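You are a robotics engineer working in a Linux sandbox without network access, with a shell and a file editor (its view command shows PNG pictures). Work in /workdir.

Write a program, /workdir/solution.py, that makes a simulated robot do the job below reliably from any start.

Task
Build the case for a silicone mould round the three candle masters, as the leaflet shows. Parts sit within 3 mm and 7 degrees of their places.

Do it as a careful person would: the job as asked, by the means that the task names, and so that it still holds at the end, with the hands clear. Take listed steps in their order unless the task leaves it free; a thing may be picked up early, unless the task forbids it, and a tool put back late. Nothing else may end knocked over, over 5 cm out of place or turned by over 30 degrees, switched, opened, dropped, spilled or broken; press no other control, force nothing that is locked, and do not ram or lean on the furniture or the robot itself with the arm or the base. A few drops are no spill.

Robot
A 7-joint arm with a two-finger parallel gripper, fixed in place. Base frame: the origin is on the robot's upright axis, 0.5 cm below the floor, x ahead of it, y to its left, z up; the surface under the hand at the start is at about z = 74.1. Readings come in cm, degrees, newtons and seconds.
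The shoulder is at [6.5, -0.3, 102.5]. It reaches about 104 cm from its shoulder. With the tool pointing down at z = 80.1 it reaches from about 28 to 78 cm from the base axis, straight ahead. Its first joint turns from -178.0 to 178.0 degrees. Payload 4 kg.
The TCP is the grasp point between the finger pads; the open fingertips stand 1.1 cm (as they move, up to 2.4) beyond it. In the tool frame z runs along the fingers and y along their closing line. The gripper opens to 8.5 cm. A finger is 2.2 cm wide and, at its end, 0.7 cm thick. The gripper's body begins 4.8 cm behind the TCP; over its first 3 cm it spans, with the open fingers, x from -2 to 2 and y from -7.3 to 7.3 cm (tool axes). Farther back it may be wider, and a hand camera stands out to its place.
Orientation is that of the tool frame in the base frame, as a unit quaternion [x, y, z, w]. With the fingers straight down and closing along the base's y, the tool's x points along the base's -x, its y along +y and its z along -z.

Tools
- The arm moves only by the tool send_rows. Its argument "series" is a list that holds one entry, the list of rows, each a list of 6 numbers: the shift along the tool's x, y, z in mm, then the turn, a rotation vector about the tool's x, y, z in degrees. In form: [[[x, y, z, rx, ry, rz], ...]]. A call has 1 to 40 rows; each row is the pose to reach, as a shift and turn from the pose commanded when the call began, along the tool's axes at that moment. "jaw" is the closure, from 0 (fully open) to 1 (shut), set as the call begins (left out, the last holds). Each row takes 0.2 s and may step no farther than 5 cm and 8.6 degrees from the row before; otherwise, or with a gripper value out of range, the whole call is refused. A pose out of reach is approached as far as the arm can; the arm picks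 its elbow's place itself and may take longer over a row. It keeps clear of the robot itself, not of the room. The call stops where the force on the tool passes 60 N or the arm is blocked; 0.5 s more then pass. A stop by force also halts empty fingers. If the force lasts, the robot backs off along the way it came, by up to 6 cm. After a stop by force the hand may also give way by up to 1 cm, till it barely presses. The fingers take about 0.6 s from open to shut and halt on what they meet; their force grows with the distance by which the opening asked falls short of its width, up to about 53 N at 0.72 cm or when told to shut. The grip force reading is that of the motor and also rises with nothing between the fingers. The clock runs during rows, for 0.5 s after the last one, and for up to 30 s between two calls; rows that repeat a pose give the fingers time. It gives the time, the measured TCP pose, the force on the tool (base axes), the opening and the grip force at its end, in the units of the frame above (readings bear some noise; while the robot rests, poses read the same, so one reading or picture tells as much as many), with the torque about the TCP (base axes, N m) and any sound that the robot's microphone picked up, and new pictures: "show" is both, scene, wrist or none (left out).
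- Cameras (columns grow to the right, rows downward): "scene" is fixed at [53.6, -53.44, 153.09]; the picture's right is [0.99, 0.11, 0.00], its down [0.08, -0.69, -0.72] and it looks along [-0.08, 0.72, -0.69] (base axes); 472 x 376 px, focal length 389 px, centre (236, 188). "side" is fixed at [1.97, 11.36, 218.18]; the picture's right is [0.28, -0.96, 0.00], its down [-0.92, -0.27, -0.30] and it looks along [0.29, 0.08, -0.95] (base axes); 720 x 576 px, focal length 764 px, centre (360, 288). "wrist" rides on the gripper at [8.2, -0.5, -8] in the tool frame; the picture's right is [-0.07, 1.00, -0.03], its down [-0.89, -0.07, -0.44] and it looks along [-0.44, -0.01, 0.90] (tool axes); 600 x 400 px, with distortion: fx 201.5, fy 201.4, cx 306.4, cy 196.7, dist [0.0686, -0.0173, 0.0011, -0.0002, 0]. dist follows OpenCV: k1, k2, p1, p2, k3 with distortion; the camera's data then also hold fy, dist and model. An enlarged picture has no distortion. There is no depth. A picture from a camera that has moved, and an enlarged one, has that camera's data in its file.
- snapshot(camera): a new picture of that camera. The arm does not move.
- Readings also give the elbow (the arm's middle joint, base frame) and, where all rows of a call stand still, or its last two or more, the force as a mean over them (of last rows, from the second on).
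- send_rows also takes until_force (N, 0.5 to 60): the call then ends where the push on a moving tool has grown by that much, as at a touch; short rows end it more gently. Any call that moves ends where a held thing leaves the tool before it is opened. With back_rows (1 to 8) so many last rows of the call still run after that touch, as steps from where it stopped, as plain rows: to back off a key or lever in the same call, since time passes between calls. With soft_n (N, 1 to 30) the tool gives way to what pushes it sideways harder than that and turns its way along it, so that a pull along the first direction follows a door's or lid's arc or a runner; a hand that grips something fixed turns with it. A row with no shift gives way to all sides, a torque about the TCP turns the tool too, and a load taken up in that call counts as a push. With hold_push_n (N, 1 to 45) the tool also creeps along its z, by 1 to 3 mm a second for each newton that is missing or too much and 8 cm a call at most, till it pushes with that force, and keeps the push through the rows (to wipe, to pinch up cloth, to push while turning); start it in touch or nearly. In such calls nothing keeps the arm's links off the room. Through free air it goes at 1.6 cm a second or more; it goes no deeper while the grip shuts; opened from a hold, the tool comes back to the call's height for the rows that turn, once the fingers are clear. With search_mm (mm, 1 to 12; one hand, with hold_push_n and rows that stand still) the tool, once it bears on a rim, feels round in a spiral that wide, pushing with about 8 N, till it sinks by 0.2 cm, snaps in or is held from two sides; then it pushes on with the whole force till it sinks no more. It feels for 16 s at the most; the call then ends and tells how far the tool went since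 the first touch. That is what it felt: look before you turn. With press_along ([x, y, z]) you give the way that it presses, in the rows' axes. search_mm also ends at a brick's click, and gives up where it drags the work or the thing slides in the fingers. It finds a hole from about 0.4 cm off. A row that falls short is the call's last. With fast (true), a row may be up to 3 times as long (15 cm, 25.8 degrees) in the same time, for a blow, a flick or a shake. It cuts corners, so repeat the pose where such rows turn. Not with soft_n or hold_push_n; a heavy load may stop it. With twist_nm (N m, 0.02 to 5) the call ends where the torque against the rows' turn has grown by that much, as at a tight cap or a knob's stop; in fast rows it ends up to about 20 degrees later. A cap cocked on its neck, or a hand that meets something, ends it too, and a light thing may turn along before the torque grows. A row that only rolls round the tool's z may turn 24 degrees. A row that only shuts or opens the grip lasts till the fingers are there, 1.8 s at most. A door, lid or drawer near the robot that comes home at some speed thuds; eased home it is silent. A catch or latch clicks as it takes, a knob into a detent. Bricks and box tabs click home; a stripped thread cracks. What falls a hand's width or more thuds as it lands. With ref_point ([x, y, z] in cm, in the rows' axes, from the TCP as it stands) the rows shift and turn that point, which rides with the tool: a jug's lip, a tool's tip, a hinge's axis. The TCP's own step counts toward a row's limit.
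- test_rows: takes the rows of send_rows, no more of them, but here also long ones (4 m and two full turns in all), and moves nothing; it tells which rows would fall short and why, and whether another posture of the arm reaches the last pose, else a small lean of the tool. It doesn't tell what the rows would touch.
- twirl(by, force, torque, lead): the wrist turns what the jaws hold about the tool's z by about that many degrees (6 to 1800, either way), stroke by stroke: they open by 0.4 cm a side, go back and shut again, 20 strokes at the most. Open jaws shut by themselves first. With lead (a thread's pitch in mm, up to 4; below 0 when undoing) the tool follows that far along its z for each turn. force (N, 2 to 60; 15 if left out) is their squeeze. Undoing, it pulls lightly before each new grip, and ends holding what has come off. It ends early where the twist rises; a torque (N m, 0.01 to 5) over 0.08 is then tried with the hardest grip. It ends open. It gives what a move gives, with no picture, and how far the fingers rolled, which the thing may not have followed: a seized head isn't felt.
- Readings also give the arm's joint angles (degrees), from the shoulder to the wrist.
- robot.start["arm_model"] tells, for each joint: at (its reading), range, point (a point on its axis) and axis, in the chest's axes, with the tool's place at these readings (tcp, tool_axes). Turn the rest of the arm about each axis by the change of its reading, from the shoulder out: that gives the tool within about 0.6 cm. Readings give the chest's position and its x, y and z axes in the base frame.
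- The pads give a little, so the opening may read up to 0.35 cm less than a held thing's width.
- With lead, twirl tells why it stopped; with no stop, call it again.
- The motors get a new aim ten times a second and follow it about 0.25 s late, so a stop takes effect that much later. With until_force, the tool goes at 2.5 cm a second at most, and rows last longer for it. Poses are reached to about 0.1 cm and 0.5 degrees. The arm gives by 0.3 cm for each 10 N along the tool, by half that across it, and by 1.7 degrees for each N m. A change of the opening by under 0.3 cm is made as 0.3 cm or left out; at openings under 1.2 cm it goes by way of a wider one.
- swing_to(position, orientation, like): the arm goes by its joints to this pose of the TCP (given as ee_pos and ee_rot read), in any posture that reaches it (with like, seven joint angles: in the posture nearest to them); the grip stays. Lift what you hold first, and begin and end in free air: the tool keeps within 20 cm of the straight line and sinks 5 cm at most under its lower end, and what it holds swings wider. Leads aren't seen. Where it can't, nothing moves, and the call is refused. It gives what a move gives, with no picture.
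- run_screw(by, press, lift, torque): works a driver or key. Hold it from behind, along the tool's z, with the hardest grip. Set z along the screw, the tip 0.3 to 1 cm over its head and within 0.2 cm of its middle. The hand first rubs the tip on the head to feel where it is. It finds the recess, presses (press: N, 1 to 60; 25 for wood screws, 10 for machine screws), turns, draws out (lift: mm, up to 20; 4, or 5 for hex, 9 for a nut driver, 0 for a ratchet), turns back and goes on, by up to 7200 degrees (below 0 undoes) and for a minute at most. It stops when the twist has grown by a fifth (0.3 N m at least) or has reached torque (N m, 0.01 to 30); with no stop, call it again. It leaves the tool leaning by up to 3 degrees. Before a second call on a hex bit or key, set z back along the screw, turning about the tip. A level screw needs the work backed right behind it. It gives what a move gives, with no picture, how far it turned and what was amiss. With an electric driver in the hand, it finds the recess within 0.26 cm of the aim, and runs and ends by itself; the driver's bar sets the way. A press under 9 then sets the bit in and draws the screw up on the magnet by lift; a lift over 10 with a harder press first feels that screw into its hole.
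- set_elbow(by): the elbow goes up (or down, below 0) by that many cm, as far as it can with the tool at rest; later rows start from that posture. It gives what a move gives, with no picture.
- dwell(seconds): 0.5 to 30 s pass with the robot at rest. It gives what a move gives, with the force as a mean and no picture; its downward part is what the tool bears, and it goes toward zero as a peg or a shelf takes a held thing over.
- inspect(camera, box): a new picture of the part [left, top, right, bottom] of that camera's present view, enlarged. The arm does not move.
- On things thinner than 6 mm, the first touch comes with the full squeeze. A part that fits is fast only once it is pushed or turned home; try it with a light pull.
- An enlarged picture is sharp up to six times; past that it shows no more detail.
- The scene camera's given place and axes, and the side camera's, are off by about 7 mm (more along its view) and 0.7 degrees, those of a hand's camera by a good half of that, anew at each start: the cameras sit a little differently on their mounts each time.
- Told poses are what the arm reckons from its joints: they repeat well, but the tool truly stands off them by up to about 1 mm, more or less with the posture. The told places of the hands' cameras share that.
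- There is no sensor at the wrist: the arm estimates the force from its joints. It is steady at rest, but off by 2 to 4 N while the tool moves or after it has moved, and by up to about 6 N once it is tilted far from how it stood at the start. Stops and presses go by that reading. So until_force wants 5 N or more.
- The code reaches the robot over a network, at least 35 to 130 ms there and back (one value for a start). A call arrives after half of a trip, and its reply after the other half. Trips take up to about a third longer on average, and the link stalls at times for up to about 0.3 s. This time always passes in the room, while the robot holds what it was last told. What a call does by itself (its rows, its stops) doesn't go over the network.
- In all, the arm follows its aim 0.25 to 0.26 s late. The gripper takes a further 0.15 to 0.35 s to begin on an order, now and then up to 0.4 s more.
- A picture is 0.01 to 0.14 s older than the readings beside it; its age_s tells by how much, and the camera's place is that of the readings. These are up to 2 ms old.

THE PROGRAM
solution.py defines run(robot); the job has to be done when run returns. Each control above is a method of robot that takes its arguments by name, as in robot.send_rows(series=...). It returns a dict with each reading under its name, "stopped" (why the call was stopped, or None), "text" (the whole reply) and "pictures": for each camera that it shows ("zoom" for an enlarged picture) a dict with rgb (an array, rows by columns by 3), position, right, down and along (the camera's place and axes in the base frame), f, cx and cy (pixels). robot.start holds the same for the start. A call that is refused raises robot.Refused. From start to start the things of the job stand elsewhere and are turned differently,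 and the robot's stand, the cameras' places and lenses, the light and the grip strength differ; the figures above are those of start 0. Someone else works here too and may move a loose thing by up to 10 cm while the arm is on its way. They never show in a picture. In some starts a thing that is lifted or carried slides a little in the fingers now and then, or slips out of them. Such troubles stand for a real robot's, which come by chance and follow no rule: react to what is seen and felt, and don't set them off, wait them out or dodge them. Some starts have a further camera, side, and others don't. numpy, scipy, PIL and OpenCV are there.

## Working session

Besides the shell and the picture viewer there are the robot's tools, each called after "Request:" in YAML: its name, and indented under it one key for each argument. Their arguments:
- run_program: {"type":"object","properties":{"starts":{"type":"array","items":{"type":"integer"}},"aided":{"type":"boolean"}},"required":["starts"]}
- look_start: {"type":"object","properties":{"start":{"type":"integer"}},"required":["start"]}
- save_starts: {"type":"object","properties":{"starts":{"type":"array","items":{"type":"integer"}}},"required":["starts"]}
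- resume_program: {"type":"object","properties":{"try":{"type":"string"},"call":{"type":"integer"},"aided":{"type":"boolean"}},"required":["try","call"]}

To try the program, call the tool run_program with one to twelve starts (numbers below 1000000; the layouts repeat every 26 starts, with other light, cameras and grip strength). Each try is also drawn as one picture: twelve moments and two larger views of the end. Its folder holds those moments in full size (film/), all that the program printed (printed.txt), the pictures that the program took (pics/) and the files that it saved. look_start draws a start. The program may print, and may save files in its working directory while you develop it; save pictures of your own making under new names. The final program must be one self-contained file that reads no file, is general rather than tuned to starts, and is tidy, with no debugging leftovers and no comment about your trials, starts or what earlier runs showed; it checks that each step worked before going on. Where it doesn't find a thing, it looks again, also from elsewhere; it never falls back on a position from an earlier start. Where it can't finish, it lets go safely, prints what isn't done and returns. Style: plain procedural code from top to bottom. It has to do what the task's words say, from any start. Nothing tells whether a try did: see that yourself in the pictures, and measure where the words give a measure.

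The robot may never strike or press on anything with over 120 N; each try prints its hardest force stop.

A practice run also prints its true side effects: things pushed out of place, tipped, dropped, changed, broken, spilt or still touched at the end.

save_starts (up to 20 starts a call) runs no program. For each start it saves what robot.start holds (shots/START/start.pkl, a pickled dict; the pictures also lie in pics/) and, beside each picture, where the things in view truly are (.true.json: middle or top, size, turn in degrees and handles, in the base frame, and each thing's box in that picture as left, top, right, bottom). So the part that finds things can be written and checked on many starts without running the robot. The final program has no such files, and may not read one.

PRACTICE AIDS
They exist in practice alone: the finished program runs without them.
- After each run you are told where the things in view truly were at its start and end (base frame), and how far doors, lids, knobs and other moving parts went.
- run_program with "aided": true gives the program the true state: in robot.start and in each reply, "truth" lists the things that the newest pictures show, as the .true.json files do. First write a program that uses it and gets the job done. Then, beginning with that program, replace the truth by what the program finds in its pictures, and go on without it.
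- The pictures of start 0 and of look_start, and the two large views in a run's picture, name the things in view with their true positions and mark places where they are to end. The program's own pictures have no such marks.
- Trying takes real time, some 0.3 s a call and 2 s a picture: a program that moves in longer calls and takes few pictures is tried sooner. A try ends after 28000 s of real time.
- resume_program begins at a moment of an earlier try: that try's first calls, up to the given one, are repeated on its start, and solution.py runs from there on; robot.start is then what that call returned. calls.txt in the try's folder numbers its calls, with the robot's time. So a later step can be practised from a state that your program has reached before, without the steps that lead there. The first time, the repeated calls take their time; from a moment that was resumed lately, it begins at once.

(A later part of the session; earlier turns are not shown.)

```bash
cd /workdir && wc -l src/*.py && cat src/10_head.py src/20_geometry.py src/30_motion.py
```

```text
   16 src/10_head.py
  173 src/20_geometry.py
  168 src/30_motion.py
   87 src/40_pictures.py
   69 src/45_colour.py
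  109 src/50_fit.py
  116 src/55_plate.py
   93 src/60_find.py
   57 src/62_leaflet.py
   30 src/63_fallen.py
  107 src/65_survey.py
  100 src/68_review.py
  228 src/70_plan.py
  225 src/75_handle.py
   31 src/90_run.py
 1609 total
"""Builds the mould case: masters, corner posts, long panels, short panels, tie bars.

Parts are found by colour in the hand camera's pictures, and their poses are
measured by fitting solid models to the picture edges. Lengths are in cm, angles
in degrees and poses are 4 x 4 matrices. A part's origin is the middle of its foot.
"""
from itertools import chain, product
from types import SimpleNamespace

import cv2
import numpy as np
from numpy.linalg import inv, norm
from scipy import ndimage
from scipy.spatial import ConvexHull, KDTree
from scipy.spatial.transform import Rotation

MASTERS = ("bubble", "fluted", "stepped")
PANELS = ("long", "short")
BASES = ("plate", "block")
COUNTS = {"bubble": 1, "fluted": 1, "stepped": 1, "post": 4, "tie": 2, "long": 2, "short": 2}
NAMES = {"bubble": "bubble master", "fluted": "fluted master", "stepped": "stepped master",
         "post": "corner post", "long": "long panel", "short": "short panel", "tie": "tie bar"}

# Proportions of the kit. Its scale across and its scale upright are measured.
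PLATE_TOP, PEG_TOP, SOCKET_FLOOR = 1.6, 2.4, 0.8
POST_SHOULDER, POST_TOP = 7.48, 8.5
PEG_PITCH, POST_X, POST_Y = 6.0, 10.0, 4.75
SLOT_FLOOR, SLOT_Y, BLOCK_TOP = 0.57, 2.2, 2.0
# Where a master is held if its plinth is out of reach: place across, half width, lowest height.
HEADS = {"bubble": (-0.64, 2.07, 3.2), "fluted": (0, 1.88, 3.0), "stepped": (0, 0.92, 3.7)}

# The arm's links, and the longest stretch from shoulder to wrist that is used.
UPPER_ARM, FOREARM, HAND_LENGTH, STRETCH = 42.08, 31.43, 30.95, 72.9
ELBOW_ASIDE = np.array([-0.5, 0, -1, 0, 0.6, 0, -0.3])
FULL_GAP = 8.53
HOVER = 0.8
FINGERS_DOWN = np.diag([1.0, -1.0, -1.0, 1.0])


# ---------------------------------------------------------------- poses

def frame(shift=(0, 0, 0), turn=(0, 0, 0)):
    pose = np.eye(4)
    pose[:3, :3] = cv2.Rodrigues(np.radians(np.array(turn, float)))[0]
    pose[:3, 3] = shift
    return pose


def upright(place, yaw):
    return frame(place, (0, 0, yaw))


def hand_pose(place, yaw, tilt=0.0, lean=0.0):
    """Fingers down with the camera towards yaw, then turned about the tool's y and x."""
    return upright(place, yaw) @ FINGERS_DOWN @ frame(turn=(0, tilt, 0)) @ frame(turn=(lean, 0, 0))


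def raised(pose, by):
    return frame((0, 0, by)) @ pose


def moved(pose, points):
    return np.asarray(points, float) @ pose[:3, :3].T + pose[:3, 3]


def turn_of(pose):
    return Rotation.from_matrix(pose[:3, :3]).as_rotvec(degrees=True)


def heading(vector):
    return np.degrees(np.arctan2(vector[1], vector[0]))


def direction(yaw):
    return np.array([np.cos(np.radians(yaw)), np.sin(np.radians(yaw)), 0.0])


def between(first, last, share):
    step = inv(first) @ last
    return first @ frame(step[:3, 3] * share, turn_of(step) * share)


def beyond(bounds, points):
    """How far points lie outside a convex outline, seen from above."""
    return (points[..., :2] @ bounds[:, :2].T + bounds[:, 2]).max(-1)


# ---------------------------------------------------------------- shapes

def cuboid(xs, ys, zs):
    return np.array(list(product(xs, ys, zs)), float)


def brick(half_x, half_y, low, high):
    return cuboid((-half_x, half_x), (-half_y, half_y), (low, high))


def lathed(rings, x=0.0, y=0.0, sides=16):
    return np.array([radius * direction(360 * k / sides) + (x, y, z)
                     for radius, z in rings for k in range(sides)])


def surface_points(corners, spacing):
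    """Points over the faces of a block whose corners are ordered as by cuboid."""
    edges = corners[[4, 2, 1]] - corners[0]
    shares = np.array(list(product(*[np.linspace(0, 1, int(norm(edge) / spacing) + 2) for edge in edges])))
    return corners[0] + shares[((shares == 0) | (shares == 1)).any(1)] @ edges


def outside_by(shape, points):
    """How far points lie outside a shape."""
    heights = points @ shape.faces[:, :3].T + shape.faces[:, 3]
    return np.maximum.reduceat(heights, shape.first_face, axis=1).min(1)


def make_shape(solids, spacing):
    """A union of convex solids: their faces, points along their edges, their box and points over their skin."""
    faces, first_face, rows = [], [], []
    for corners in solids:
        hull = ConvexHull(corners)
        planes = hull.equations
        first_face.append(len(faces))
        faces.extend(np.unique(planes.round(6) + 0.0, axis=0))
        for i, k in product(range(len(planes)), range(3)):
            j = hull.neighbors[i, k]
            if j > i and planes[i, :3] @ planes[j, :3] < 0.9999:
                a, b = corners[np.delete(hull.simplices[i], k)]
                count = max(1, round(norm(b - a) / spacing))
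                rows += [[a + (b - a) * (n + 0.5) / count, (b - a) / count, planes[i, :3], planes[j, :3]]
                         for n in range(count)]
    points, steps, left, right = np.array(rows).transpose(1, 0, 2)
    corners = np.vstack(solids)
    low, high = corners.min(0) * (1, 1, 0), corners.max(0)
    shape = SimpleNamespace(faces=np.array(faces), first_face=first_face, points=points, steps=steps,
                            left=left, right=right, low=low, high=high, box=cuboid(*zip(low, high)))
    flat = surface_points(cuboid(*zip(corners.min(0), high)), max(0.5, spacing))
    outermost = points[np.argsort(-norm(points - (low + high) / 2, axis=1))]
    thinned = np.unique(outermost // 0.6, axis=0, return_index=True)[1]
    shape.skin = np.vstack([flat[outside_by(shape, flat) < 0.12], outermost[thinned]])
    return shape


def make_shapes():
    plinth = brick(2.1, 2.1, 0, 1.1)
    ball = [(0.8 * np.cos(a), 0.77 * np.sin(a)) for a in np.radians(range(-75, 76, 30))]
    balls = [lathed([(r, z + level) for r, z in ball], x, y, 12)
             for x, y, level in product((-1.275, 0, 1.275), (-1.275, 0, 1.275), (1.8, 3.07, 4.34))
             if x or y or level > 4]
    flute = np.vstack([brick(1.88, 0.1, 0.9, 5.0), brick(1.6, 0.34, 0.9, 5.0)])
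    flutes = [moved(upright((0, 0, 0), yaw), flute) for yaw in range(0, 180, 30)]
    steps = [brick(half, half, top - 1.5, top) for half, top in ((1.72, 2.4), (1.32, 3.7), (0.92, 5.0))]
    rib = np.vstack([cuboid((0.25, 1), (0.25, 1), (0, 6.95)), cuboid((0.4, 0.88), (0.4, 0.88), [POST_SHOULDER])])
    ribs = [rib * (i, j, 1) for i, j in product((-1, 1), (-1, 1))]
    pin = lathed([(0.5, 7.0), (0.5, 8.15), (0.33, POST_TOP - 0.05)])
    return {
        "plate": make_shape([brick(12.5, 6.75, PLATE_TOP - 0.09, PLATE_TOP - 0.06)], 0.25),
        "bubble": make_shape([plinth] + balls, 0.2),
        "fluted": make_shape([plinth, lathed([(1.69, 0.9), (1.69, 5.0)], sides=12)] + flutes, 0.2),
        "stepped": make_shape([plinth] + steps, 0.2),
        "post": make_shape(ribs + [brick(0.5, 0.5, 0, 7.0), pin], 0.15),
        "long": make_shape([brick(9.45, 0.2, 0, 6.37)], 0.2),
        "short": make_shape([brick(4.2, 0.2, 0, 6.37)], 0.15),
        "tie": make_shape([brick(6.0, 1.0, 0.03, 1.55)], 0.2),
        "block": make_shape([brick(10.5, 4.0, 0, BLOCK_TOP - 0.06)], 0.4),
        "leaflet": make_shape([brick(20, 0.1, 0, 28.5)], 0.8),
    }


def fingertip(gap):
    """How far the fingertips stand beyond the TCP at this opening."""
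    return np.sqrt(5.75 ** 2 - (gap / 2 - 0.55) ** 2) - 3.3


def hand_boxes(gap):
    """Low and high corners of the boxes that enclose the hand, in the tool frame."""
    tip, y = fingertip(gap), gap / 2
    finger = np.array([[(-1.1, y, tip - 1.2), (1.1, y + 0.85, tip)],
                       [(-1.1, y, tip - 3.8), (1.1, y + 1.45, tip - 1.2)],
                       [(-2.0, y, tip - 6.2), (2.0, y + 3.2, tip - 3.8)],
                       [(-2.0, 0.0, -10.0), (2.0, max(y + 3.2, 6.5), min(tip - 6.2, -4.8))]])
    other = np.sort(finger * (1, -1, 1), axis=1)
    body = np.array([[(-3.8, -4.4, -12.0), (3.8, 4.4, -6.2)],
                     [(-4.7, -4.7, -34.0), (4.7, 4.7, -10.0)],
                     [(-6.6, -2.5, -13.0), (-3.0, 2.5, -5.8)],
                     [(4.0, -2.6, -14.0), (11.5, 2.6, -6.7)],
                     [(4.0, -4.8, -19.0), (10.0, 4.8, -12.0)]])
    return np.concatenate([finger, other, body])


# ---------------------------------------------------------------- reach and clearance

def posture(w, pose, stretch=STRETCH):
    """Joint angles that give this tool pose with the elbow up, or None."""
    wrist = pose[:3, 3] - HAND_LENGTH * pose[:3, 2] - w.shoulder
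    span = norm(wrist)
    if not 30 < span <= stretch or norm(wrist[:2]) < 22:
        return None
    bend = np.arccos((span ** 2 - UPPER_ARM ** 2 - FOREARM ** 2) / (2 * UPPER_ARM * FOREARM))
    slope = (np.arctan2(norm(wrist[:2]), wrist[2])
             - np.arctan2(FOREARM * np.sin(bend), UPPER_ARM + FOREARM * np.cos(bend)))
    slope, bend = np.degrees([slope, bend])
    rest = frame(turn=(0, -slope - bend, 0)) @ frame(turn=(0, 0, -heading(wrist))) @ pose
    twist = -heading(rest[:2, 2])
    nod = np.degrees(np.arccos(np.clip(rest[2, 2], -1, 1)))
    roll = heading(rest[2, :2])
    if abs(twist) > 100:
        twist, nod, roll = twist % 360 - 180, -nod, roll % 360 - 180
    if abs(nod) > 112 or abs(roll) > 170:
        return None
    return np.array([heading(wrist), slope, 0.0, bend, twist, nod, roll])


def pose_at(w, joints):
    pose = frame(w.shoulder)
    lengths = (0, 0, 0, UPPER_ARM, FOREARM, 0, HAND_LENGTH)
    axes = np.array([(0, 0, 1), (0, 1, 0), (0, 0, -1), (0, 1, 0), (0, 0, -1), (0, 1, 0), (0, 0, -1)])
    for length, axis, angle in zip(lengths, axes, joints):
        pose = pose @ frame((0, 0, length), axis * angle)
    return pose @ frame(turn=(0, 0, 180))


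def bearing(w, place):
    return heading(np.asarray(place)[:2] - w.shoulder[:2])


def within_reach(w, pose, stretch=STRETCH - 0.5):
    """The pose, drawn towards the robot as far as the arm's length demands."""
    wrist = pose[:3, 3] - HAND_LENGTH * pose[:3, 2] - w.shoulder
    excess = norm(wrist[:2]) - np.sqrt(max(stretch ** 2 - wrist[2] ** 2, 1.0))
    return frame(-max(excess + 0.01, 0) * direction(heading(wrist))) @ pose


def solid_pose(w, thing):
    """Takes a thing's model coordinates to the base frame."""
    return thing.pose if thing.kind == "leaflet" else thing.pose @ w.scale


def skin(w, thing):
    """Points spread over a thing's surface, in the base frame."""
    return moved(solid_pose(w, thing), w.shapes[thing.kind].skin)


def obstacles(w, *except_for):
    clouds = [skin(w, t) for t in w.things if t is not w.held and not any(t is e for e in except_for)]
    return np.vstack(clouds + [np.zeros((0, 3))])


def box_clearance(boxes, points):
    """Least distance from the boxes to the points, up to 3 cm."""
    near = points[((points > boxes[:, 0].min(0) - 3) & (points < boxes[:, 1].max(0) + 3)).all(1)]
    outside = np.maximum(boxes[:, None, 0] - near, near - boxes[:, None, 1]).clip(0)
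    return np.sqrt((outside ** 2).sum(2).min(initial=9.0))


def hand_clearance(pose, gap, cloud):
    return box_clearance(hand_boxes(gap), moved(inv(pose), cloud))


def load_clearance(w, pose, cloud):
    """Clearance of the hand and of what it holds."""
    clearance = hand_clearance(pose, w.gap, cloud)
    if w.held is not None:
        shape = w.shapes[w.held.kind]
        box = moved(w.scale, [shape.low, shape.high])[None]
        clearance = min(clearance, box_clearance(box, moved(inv(pose @ w.grip.pose), cloud)))
    return clearance


# ---------------------------------------------------------------- moving

def note(w, reply):
    """Keeps the readings of a reply."""
    w.reply = reply
    w.tool = frame(reply["ee_pos"], Rotation.from_quat(reply["ee_rot"]).as_rotvec(degrees=True))
    w.gap = reply["finger_gap"]
    if w.held is not None:
        w.held.pose = w.tool @ w.grip.pose


def glide(w, goals, speed=12.0, rest=0, **options):
    """Moves in straight lines through the goals, at cm a second. False if it was stopped."""
    rows, last = [], w.aim
    for goal in goals:
        step = inv(last) @ goal
        count = int(max(norm(step[:3, 3]) / (0.2 * speed), norm(turn_of(step)) / 6.0)) + 1
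        for k in range(1, count + 1):
            row = inv(w.aim) @ between(last, goal, k / count)
            rows.append(np.r_[10 * row[:3, 3], turn_of(row)].round(4).tolist())
        last = goal
    rows += rows[-1:] * rest
    if len(rows) > 40:
        halves = [goals[:-1], goals[-1:]] if len(goals) > 1 else [[between(w.aim, last, 0.5)], goals]
        return glide(w, halves[0], speed, **options) and glide(w, halves[1], speed, rest, **options)
    note(w, w.robot.send_rows(series=[rows], **options))
    w.aim = w.tool if w.reply["stopped"] else last
    return not w.reply["stopped"]


def set_gap(w, gap):
    """Sets the opening and waits for the fingers."""
    glide(w, [w.aim], rest=5, jaw=float(np.clip(1 - gap / FULL_GAP, 0, 1)))


def swing(w, goal):
    """Goes by the joints to a pose in free air, with the elbow aside if need be. False if it did not get there."""
    joints, here = posture(w, goal), np.array(w.reply["joint angles"])
    if joints is None:
        return False
    for swivel in (0, 15, 35):
        try:
            note(w, w.robot.swing_to(position=goal[:3, 3].tolist(), like=(joints + swivel * ELBOW_ASIDE).tolist(),
                                     orientation=Rotation.from_matrix(goal[:3, :3]).as_quat().tolist()))
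        except w.robot.Refused:
            if np.abs(joints - here).max() > 100:
                return swing(w, pose_at(w, (here + joints) / 2)) and swing(w, goal)
            continue
        w.aim = w.tool if w.reply["stopped"] else goal
        return not w.reply["stopped"]
    return False


def route_clearance(w, route, cloud):
    """Least clearance on a way by the joints through these poses; below zero if there is no such way."""
    stops = [np.array(w.reply["joint angles"])] + [posture(w, pose) for pose in route]
    if any(joints is None for joints in stops):
        return -1.0
    least = 3.0
    for first, last in zip(stops, stops[1:]):
        way = [pose_at(w, q) for q in np.linspace(first, last, int(np.abs(last - first).max() / 2.5) + 3)]
        if norm((way[0] + way[-1])[:3, 3] / 2 - pose_at(w, (first + last) / 2)[:3, 3]) > 17:
            return -1.0
        least = min([least] + [load_clearance(w, pose, cloud) for pose in way[1:]])
    return least


def travel(w, goal):
    """Swings to the goal, by a way round where the direct one comes near something."""
    cloud = obstacles(w)
    start, end = np.array(w.reply["joint angles"]), posture(w, goal)
    if end is None:
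        return False
    middle = pose_at(w, (start + end) / 2)
    routes = [[goal]]
    for up, inward in ((1, 0), (4, 0), (4, 10), (8, 0), (10, 12)):
        detour = [within_reach(w, frame((0, 0, up) - inward * direction(bearing(w, p[:3, 3]))) @ p)
                  for p in (w.aim, middle, goal)]
        routes += [[detour[1], goal], detour + [goal]]
    best, most = None, 0.3
    for route in routes:
        clearance = route_clearance(w, route, cloud)
        if clearance > most:
            best, most = route, clearance
        if most > 2.0:
            break
    return best is not None and all(swing(w, pose) for pose in best)
```

```bash
cd /workdir && cat src/40_pictures.py src/45_colour.py src/50_fit.py src/55_plate.py
```

```text
# ---------------------------------------------------------------- pictures

def told_pose(shot):
    """A camera's pose as the robot tells it."""
    axes = np.column_stack([shot["right"], shot["down"], shot["along"]])
    return frame(shot["position"], Rotation.from_matrix(axes).as_rotvec(degrees=True))


def eye(w, picture):
    """A picture's camera pose, with the measured error of its mount taken out."""
    return picture.told @ w.mount_error[picture.camera]


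def pixels(picture, points):
    """Pixels of points given in the camera's frame."""
    return points[..., :2] / np.maximum(points[..., 2:], 0.1) * picture.f + picture.centre


def sample(image, spots, outside=0.0):
    """Values of an image at an array of pixels."""
    flat = np.clip(spots.reshape(-1, 2), -5, 5000).astype(np.float32)
    grid = np.resize(flat, (len(flat) // 1000 + 1, 1000, 2)) if len(flat) else np.zeros((1, 1, 2), np.float32)
    values = cv2.remap(image, grid, None, cv2.INTER_LINEAR, borderValue=(outside,) * 4)
    return values.reshape(-1, *image.shape[2:])[:len(flat)].reshape(spots.shape[:-1] + image.shape[2:])


def behind_box(low, high, origin, points):
    """Which points a box hides from the origin."""
    rays = points - origin + 1e-9
    a, b = (low - origin) / rays, (high - origin) / rays
    enter, leave = np.minimum(a, b).max(-1), np.maximum(a, b).min(-1)
    return (enter < leave) & (leave > 0) & (enter < 1 - 0.15 / norm(rays, axis=-1))


def behind_hand(picture, points):
    """Which points, given in the camera's frame, the hand hides."""
    origin, points = picture.in_tool[:3, 3], moved(picture.in_tool, points)
    return np.any([behind_box(low, high, origin, points) for low, high in picture.hand], 0)


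def make_picture(w, camera, shot):
    """A picture with its camera, and with the mask of what the hand leaves free."""
    picture = SimpleNamespace(camera=camera, told=told_pose(shot), f=shot["f"], maps={},
                              centre=np.array([shot["cx"], shot["cy"]]) - 0.5,
                              rgb=cv2.GaussianBlur(shot["rgb"].astype(np.float32), (0, 0), 0.8))
    if camera == "wrist":
        w.tool = picture.told @ inv(w.mount)
    margin = 0.1 if camera in w.calibrated else 0.7
    picture.tool, picture.in_tool = w.tool, inv(w.tool) @ eye(w, picture)
    picture.hand = hand_boxes(w.gap)[:9 if camera == "wrist" else None] + [[-margin], [margin]]
    height, width = picture.rgb.shape[:2]
    spots = np.stack(np.meshgrid(np.linspace(1.5, width - 2.5, width // 4),
                                 np.linspace(1.5, height - 2.5, height // 4)), -1)
    hidden = behind_hand(picture, 300 * np.dstack([(spots - picture.centre) / picture.f, np.ones(spots.shape[:2])]))
    picture.inside = np.pad(np.ones((height - 8, width - 8), np.float32), 4)
    picture.free = picture.inside * (cv2.resize(hidden.astype(np.float32), (width, height)) < 0.2)
    return picture


def take_picture(w, points=None, margin=1.5, camera="wrist"):
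    """An enlarged picture of these points, or of the hand camera's wide view."""
    lens = w.robot.start["pictures"][camera]
    size = np.array(lens["rgb"].shape[1::-1], float)
    low, high = np.array([0.13, 0.0]) * size, np.array([0.87, 0.74]) * size
    if points is not None:
        pose = (w.tool @ w.mount if camera == "wrist" else told_pose(lens)) @ w.mount_error[camera]
        seen = moved(inv(pose), points)
        depth = np.maximum(seen[:, 2:], 2.0)
        low, high = [((seen[:, :2] + side) / depth * lens["f"] + (lens["cx"], lens["cy"])).clip(0, size)
                     for side in (-margin, margin)]
        low, high = low.min(0), high.max(0)
        half = size / 2 * np.clip(((high - low) / size).max(), 1 / 6, 1)
        middle = np.clip((low + high) / 2, half, size - half)
        low, high = middle - half, middle + half
    reply = w.robot.inspect(camera=camera, box=np.r_[low, high].round().astype(int).tolist())
    return make_picture(w, camera, reply["pictures"]["zoom"])


def view_pose(w, target, yaw, height, tilt=0.0, lean=0.0, aside=0.0):
    """A tool pose whose camera, so high over the target, has it in clear view of the fingers."""
    slant = np.degrees(np.arctan2(-w.mount[0, 2], w.mount[2, 2])) / 2 - 3 - tilt
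    camera = (target + (0, 0, height) + height * np.tan(np.radians(slant)) * direction(yaw)
              + aside * direction(yaw + 90))
    pose = hand_pose((0, 0, 0), yaw, tilt, lean)
    return within_reach(w, frame(camera - (pose @ w.mount)[:3, 3]) @ pose)


# ---------------------------------------------------------------- colours

def tint(rgb):
    """Two coordinates of a colour that do not depend on its brightness."""
    logs = np.log(np.asarray(rgb, np.float32) + 4)
    return np.stack([logs[..., 0] - logs[..., 1], logs[..., 2] - logs[..., 1]], -1)


def ramp(value, zero, one):
    return np.clip((value - zero) / (one - zero), 0, 1).astype(np.float32)


def guess_colours(w, picture):
    """First guess of neutral grey and of the table's colour, from one wide picture."""
    colours = picture.rgb[::3, ::3][picture.free[::3, ::3] > 0]
    colours = colours[colours.max(1) > 0.45 * np.percentile(colours.max(1), 90)]
    tints = tint(colours)
    w.grey = np.median(colours[colours.min(1) >= np.percentile(colours.min(1), 80)], 0)
    strength = norm(tints - tint(w.grey), axis=1)
    w.table_colour = np.median(colours[strength >= np.percentile(strength, 60)], 0)


def colours_at(w, pictures, points):
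    """The colours that these points have in the pictures that show them."""
    spots = [pixels(picture, moved(inv(eye(w, picture)), points)) for picture in pictures]
    return np.vstack([sample(p.rgb, s)[sample(p.free, s) > 0.9] for p, s in zip(pictures, spots)])


def measure_colours(w, pictures):
    """Takes neutral grey from the plate, and the table's colour from beside it."""
    along = np.linspace(-8, 8, 17)
    w.grey, w.table_colour = [np.median(colours_at(w, pictures, moved(solid_pose(w, w.plate), points)), 0)
                              for points in (cuboid(along, (-3, 3), [PLATE_TOP]), cuboid(along, (-9, 9), [0]))]
    for picture in pictures:
        picture.maps.clear()


def likeness(w, picture, kind):
    """For each pixel, from 0 to 1, how well its colour suits this kind of thing."""
    if picture.maps:
        return picture.maps[kind]
    tints, table = tint(picture.rgb) - tint(w.grey), tint(w.table_colour) - tint(w.grey)
    hue, purity, value = cv2.split(cv2.cvtColor(np.float32(picture.rgb / w.grey), cv2.COLOR_RGB2HSV))
    brightness = picture.rgb.max(2) / w.table_colour.max()
    warmth = tints @ table / norm(table) / min(norm(table), 0.4)
    lit = ramp(value, 0.25, 0.4)
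    foreign = ramp(norm(tints - table, axis=2), 0.06, 0.14) * lit
    grey = ramp(norm(tints, axis=2) / min(norm(table), 0.4), 0.6, 0.3) * ramp(value, 0.3, 0.45)

    def hued(middle, width):
        return ramp(np.abs((hue - middle + 180) % 360 - 180), width + 5, width)

    panel = (0.45 * ramp(warmth, 0.7, 0.3) + 0.55 * ramp(tints[..., 0], -0.02, -0.1)) * ramp(purity, 0.45, 0.35) * lit
    picture.maps = {
        "table": ramp(norm(tints - table, axis=2) / norm(table), 0.6, 0.35),
        "plate": grey,
        "leaflet": grey,
        "bubble": hued(-9, 21) * ramp(purity, 0.18, 0.28) * foreign,
        "fluted": hued(208, 24) * ramp(purity, 0.25, 0.38) * lit,
        "stepped": hued(47, 13) * ramp(purity, 0.45, 0.57) * foreign,
        "tie": hued(20, 14) * ramp(purity, 0.52, 0.64) * foreign,
        "post": ramp(brightness, 0.75, 0.45) * ramp(warmth, 1.0, 0.6),
        "long": panel,
        "short": panel,
        "block": hued(30, 18) * ramp(purity, 0.2, 0.3) * np.maximum(foreign, ramp(brightness, 1.0, 1.3)),
    }
    return picture.maps[kind]


# ---------------------------------------------------------------- fitting models to edges

def rays_hit(shape, origin, rays):
    """Which rays from the origin meet the shape."""
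    slope = rays @ shape.faces[:, :3].T + 1e-12
    reach = -(shape.faces[:, :3] @ origin + shape.faces[:, 3]) / slope
    enter = np.maximum.reduceat(np.where(slope < 0, reach, -np.inf), shape.first_face, axis=1)
    leave = np.minimum.reduceat(np.where(slope > 0, reach, np.inf), shape.first_face, axis=1)
    return (enter < leave).any(1)


def unhidden(w, picture, points, others):
    """Which points, given in the base frame, are in the picture and behind neither the hand nor the others."""
    ahead = moved(inv(eye(w, picture)), points)
    seen = (sample(picture.inside, pixels(picture, ahead)) > 0.9) & ~behind_hand(picture, ahead)
    for thing in others:
        if thing.kind != "leaflet":
            back = inv(picture.tool @ w.grip.pose @ w.scale if thing is w.held else solid_pose(w, thing))
            shape = w.shapes[thing.kind]
            seen &= ~behind_box(shape.low, shape.high, moved(back, eye(w, picture)[:3, 3]), moved(back, points))
    return seen


def outline(shape, picture, to_camera):
    """Model points on the shape's outline, their pixels, and the outward normals there."""
    back = inv(to_camera)
    sight = back[:3, 3] - shape.points
    rim = np.flatnonzero(((sight * shape.left).sum(1) > 0) != ((sight * shape.right).sum(1) > 0))
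    points = shape.points[rim]
    seen = moved(to_camera, points)
    spots = pixels(picture, seen)
    along = pixels(picture, moved(to_camera, points + 0.1 * shape.steps[rim])) - spots
    outward = pixels(picture, moved(to_camera, points + 0.01 * (shape.left + shape.right)[rim])) - spots
    normals = along[:, ::-1] * (1, -1) / (norm(along, axis=1, keepdims=True) + 1e-12)
    normals *= np.sign((normals * outward).sum(1, keepdims=True))
    beside = np.c_[(spots + 2 * normals - picture.centre) / picture.f, np.ones(len(spots))]
    keep = (seen[:, 2] > 1) & ~rays_hit(shape, back[:3, 3], beside @ back[:3, :3].T)
    return points[keep], spots[keep], normals[keep]


def find_edges(w, picture, kind, spots, normals, reach):
    """For each outline pixel, the offset along its normal to the likeliest edge; NaN if there is none."""
    offsets = np.arange(-reach - 1, reach + 1.1, 0.5)
    lines = spots[:, None] + offsets[:, None] * normals[:, None]
    along = (normals[:, ::-1] * (1, -1))[:, None]
    profile = sum(sample(picture.rgb, lines + k * along) for k in (-1.5, 0, 1.5)) / 3
    strength = norm(np.diff(np.sqrt(profile), axis=1)[:, 1:] + np.diff(np.sqrt(profile), axis=1)[:, :-1], axis=2)
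    before, here, after = strength[:, :-2], strength[:, 1:-1], strength[:, 2:]
    lines, offsets = lines[:, 2:-2], offsets[2:-2]
    suits = likeness(w, picture, kind)
    contrast = sample(suits, lines - 2.5 * normals[:, None]) - sample(suits, lines + 2.5 * normals[:, None])
    peaks = (here >= before) & (here >= after) & (here > 0.13) & (sample(picture.inside, lines) > 0.9)
    merit = peaks * np.sqrt(here) * (0.5 + contrast.clip(-0.3)) * np.exp(-0.5 * (offsets / reach) ** 2)
    pick = np.arange(len(spots)), merit.argmax(1)
    curve = np.minimum(before[pick] - 2 * here[pick] + after[pick], -1e-6)
    found = offsets[pick[1]] + 0.25 * np.clip((before[pick] - after[pick]) / curve, -1, 1)
    return np.where(merit[pick] > 0, found, np.nan)


def fit(w, sights, place, spread, reaches=(8, 5, 3, 3)):
    """Fits parameters, which start at zero with the given spread, to the edges in pictures.

    A sight is a kind, a picture and the things that may be in the way. place(parameters) gives,
    for each sight, the matrix from the model to the camera. The result holds the parameters,
    their remaining spread and, for each sight, how many outline points are in view and how many
    of them lie on an edge.
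    """
    spread = np.asarray(spread, float)
    values = np.zeros(len(spread))
    for reach in reaches:
        matches, in_view = [], []
        for (kind, picture, others), to_camera in zip(sights, place(values)):
            points, spots, normals = outline(w.shapes[kind], picture, to_camera)
            keep = unhidden(w, picture, moved(eye(w, picture) @ to_camera, points), others)
            points, spots, normals = points[keep], spots[keep], normals[keep]
            offsets = find_edges(w, picture, kind, spots, normals, reach)
            keep = np.isfinite(offsets)
            matches.append((picture, points[keep], (spots + offsets[:, None] * normals)[keep], normals[keep]))
            in_view.append(len(points))

        def misses(trial):
            return [((pixels(picture, moved(to_camera, points)) - edges) * normals).sum(1)
                    for (picture, points, edges, normals), to_camera in zip(matches, place(trial))]

        miss = np.concatenate(misses(values))
        slopes = np.column_stack([(np.concatenate(misses(values + step)) - miss) * 1000
                                  for step in np.diag(spread / 1000)])
        change = np.zeros(len(spread))
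        for width in np.geomspace(reach / 2, max(0.5, reach / 8), 8):
            weights = 0.25 / (1 + ((miss + slopes @ change) / width) ** 2) ** 2
            normal = slopes.T @ (weights[:, None] * slopes) + np.eye(len(spread))
            change = -np.linalg.solve(normal, slopes.T @ (weights * miss) + values / spread)
        values = values + change * spread
    on_edge = np.array([(np.abs(miss) < min(1.0 + 0.0012 * match[0].f, 2.0)).sum()
                        for miss, match in zip(misses(values), matches)])
    return SimpleNamespace(values=values, spread=np.sqrt(np.diag(inv(normal))) * spread, in_view=np.array(in_view),
                           on_edge=on_edge, share=on_edge.sum() / max(sum(in_view), 20))


def fit_pose(w, kind, pose, pictures, others, spread, reaches=(8, 5, 3, 3)):
    """Refines a pose by a shift and a turn along its own axes. The result also holds the pose."""
    scale = np.eye(4) if kind == "leaflet" else w.scale
    views = [inv(eye(w, picture)) @ pose for picture in pictures]
    result = fit(w, [(kind, picture, others) for picture in pictures],
                 lambda v: [view @ frame(v[:3], v[3:]) @ scale for view in views], spread, reaches)
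    result.pose = pose @ frame(result.values[:3], result.values[3:])
    return result


# ---------------------------------------------------------------- the plate and the cameras

def table_grid(middle, yaw, z, half=60.0, cell=0.5):
    ticks = np.arange(-half, half + cell / 2, cell)
    x, y = np.meshgrid(ticks, ticks)
    return moved(upright((middle[0], middle[1], z), yaw), np.dstack([x, y, 0 * x]))


def spot_plate(w, picture, middle, half):
    """The grey rectangle of the plate's shape near the middle, at its height: merit, place, yaw and scale."""
    grey, table = [likeness(w, picture, kind) for kind in ("plate", "table")]
    maps = np.dstack([2 * grey - 1, 0.5 + 0.5 * table - 1.5 * grey]) * picture.free[..., None]
    best = (-1.0, None, None, None)
    for yaw in range(0, 180, 3):
        grid = table_grid(middle, yaw, middle[2], half + 22)
        flat = sample(maps, pixels(picture, moved(inv(eye(w, picture)), grid)))
        near = norm(grid - middle, axis=2) < half
        for size in np.geomspace(0.68, 1.45, 20):
            inner = 2 * np.round(np.array([25, 13.5]) * size - 0.5).astype(int) + 1
            outer = inner + 6
            inside, total = [cv2.boxFilter(flat, -1, tuple(k.tolist()), normalize=False) for k in (inner, outer)]
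            merit = near * (inside[..., 0] / inner.prod() + (total - inside)[..., 1] / (outer.prod() - inner.prod())) / 2
            if merit.max() > best[0]:
                best = (merit.max(), grid.reshape(-1, 3)[merit.argmax()], yaw, size)
    return best


def overlook(w, side, z, yaw=-90):
    """A tool pose for a wide view of the table, so many degrees aside of its middle."""
    place = (w.shoulder + 54 * direction(w.ahead + side)) * (1, 1, 0) + (0, 0, z)
    return within_reach(w, hand_pose(place, w.ahead + side + yaw, lean=-yaw / 8))


def find_plate(w):
    """Finds the plate in two views, which give its height and scale. False if it is not seen."""
    scene = w.robot.start["pictures"]["scene"]
    level = w.home[2, 3] - 28
    w.ahead = bearing(w, scene["position"] + scene["along"] * (level - scene["position"][2]) / scene["along"][2])
    for side in (-14, -6, 2, -28, 16, -42, 30):
        if not travel(w, overlook(w, side, level + 34)):
            continue
        picture = take_picture(w)
        guess_colours(w, picture)
        merit, middle, _, _ = spot_plate(w, picture, np.r_[w.tool[:2, 3], level], 35)
        rays = []
        for aside in (0, -14):
            if merit > 0.5 and travel(w, view_pose(w, middle, bearing(w, middle) - 90, 42, lean=6, aside=aside)):
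                picture = take_picture(w)
                merit, middle, yaw, size = spot_plate(w, picture, middle, 8)
                rays.append((eye(w, picture)[:3, 3], middle))
        if len(rays) < 2 or merit < 0.6:
            continue
        (eye_a, middle_a), (eye_b, middle_b) = rays
        depth = np.linalg.lstsq(np.c_[middle_a - eye_a, eye_b - middle_b], eye_b - eye_a, rcond=None)[0][1]
        if 0.7 < size * depth < 1.4:
            w.scale = np.diag([size * depth, size * depth, 1.0, 1.0])
            w.things.clear()
            w.plate = add_thing(w, "plate", upright(eye_b + depth * (middle_b - eye_b) - (0, 0, PLATE_TOP), yaw))
            if calibrate_hand_camera(w):
                return True
    return False


def corners_of(w, thing):
    return moved(solid_pose(w, thing), w.shapes[thing.kind].box)


def fit_plate_and_mount(w, pictures, height_spread, reaches):
    """Refines the plate's pose and scale together with the error of the hand camera's mount."""
    def unpack(v):
        return (w.plate.pose @ upright(v[:3], v[3]), w.scale + np.diag([v[4], v[4], 0, 0]),
                w.mount_error["wrist"] @ frame(v[5:8], v[8:]))

    def place(v):
        pose, scale, error = unpack(v)
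        return [inv(picture.told @ error) @ pose @ scale for picture in pictures]

    result = fit(w, [("plate", picture, []) for picture in pictures], place,
                 (2, 2, height_spread, 5, 0.1, 0.5, 0.5, 0.7, 0.5, 0.5, 0.5), reaches)
    if result.share > 0.55:
        w.plate.pose, w.scale, w.mount_error["wrist"] = unpack(result.values)
    return result.share > 0.55


def touch_plate(w):
    """Takes the plate's height from a light touch between its pegs. False if it is not seen and felt there."""
    spot = min(moved(solid_pose(w, w.plate), cuboid((-3, 3), [0], [PLATE_TOP])), key=lambda p: norm(p - w.shoulder))
    contact = hand_pose(spot + (0, 0, fingertip(0)), bearing(w, spot) + 90)
    if not travel(w, within_reach(w, raised(contact, 12))):
        return False
    glide(w, [raised(contact, 1.6)], jaw=1.0, rest=2, until_force=12)
    felt = still_there(w, w.plate) and not glide(w, [raised(contact, -0.9)], speed=0.6, until_force=6)
    error = w.tool[2, 3] - contact[2, 3]
    LOG('touch', felt, error)
    glide(w, [within_reach(w, raised(contact, 14))])
    set_gap(w, FULL_GAP)
    w.plate.pose = raised(w.plate.pose, error)
    return felt and abs(error) < 0.6


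def calibrate_hand_camera(w):
    """Measures the plate and the error of the hand camera's mount, from views all round and a touch."""
    middle = moved(w.plate.pose, (0, 0, PLATE_TOP))
    pictures = []
    for yaw, tilt, lean, aside, height in ((-145, -8, 0, 0, 30), (-90, 0, 22, 0, 30), (-80, 0, 0, -13, 34),
                                           (0, 18, 0, 0, 30), (80, 0, 0, 13, 34), (90, 0, -22, 0, 30),
                                           (145, -8, 0, 0, 30)):
        if travel(w, view_pose(w, middle, bearing(w, middle) + yaw, height, tilt, lean, aside)):
            pictures.append(take_picture(w, corners_of(w, w.plate), 3.0))
    if len(pictures) < 4 or not fit_plate_and_mount(w, pictures, 3.0, (40, 30, 20, 12, 8, 5, 3)):
        return False
    measure_colours(w, pictures)
    w.calibrated = ["wrist"]
    return touch_plate(w) and fit_plate_and_mount(w, pictures, 0.002, (12, 8, 5, 3, 3))
```

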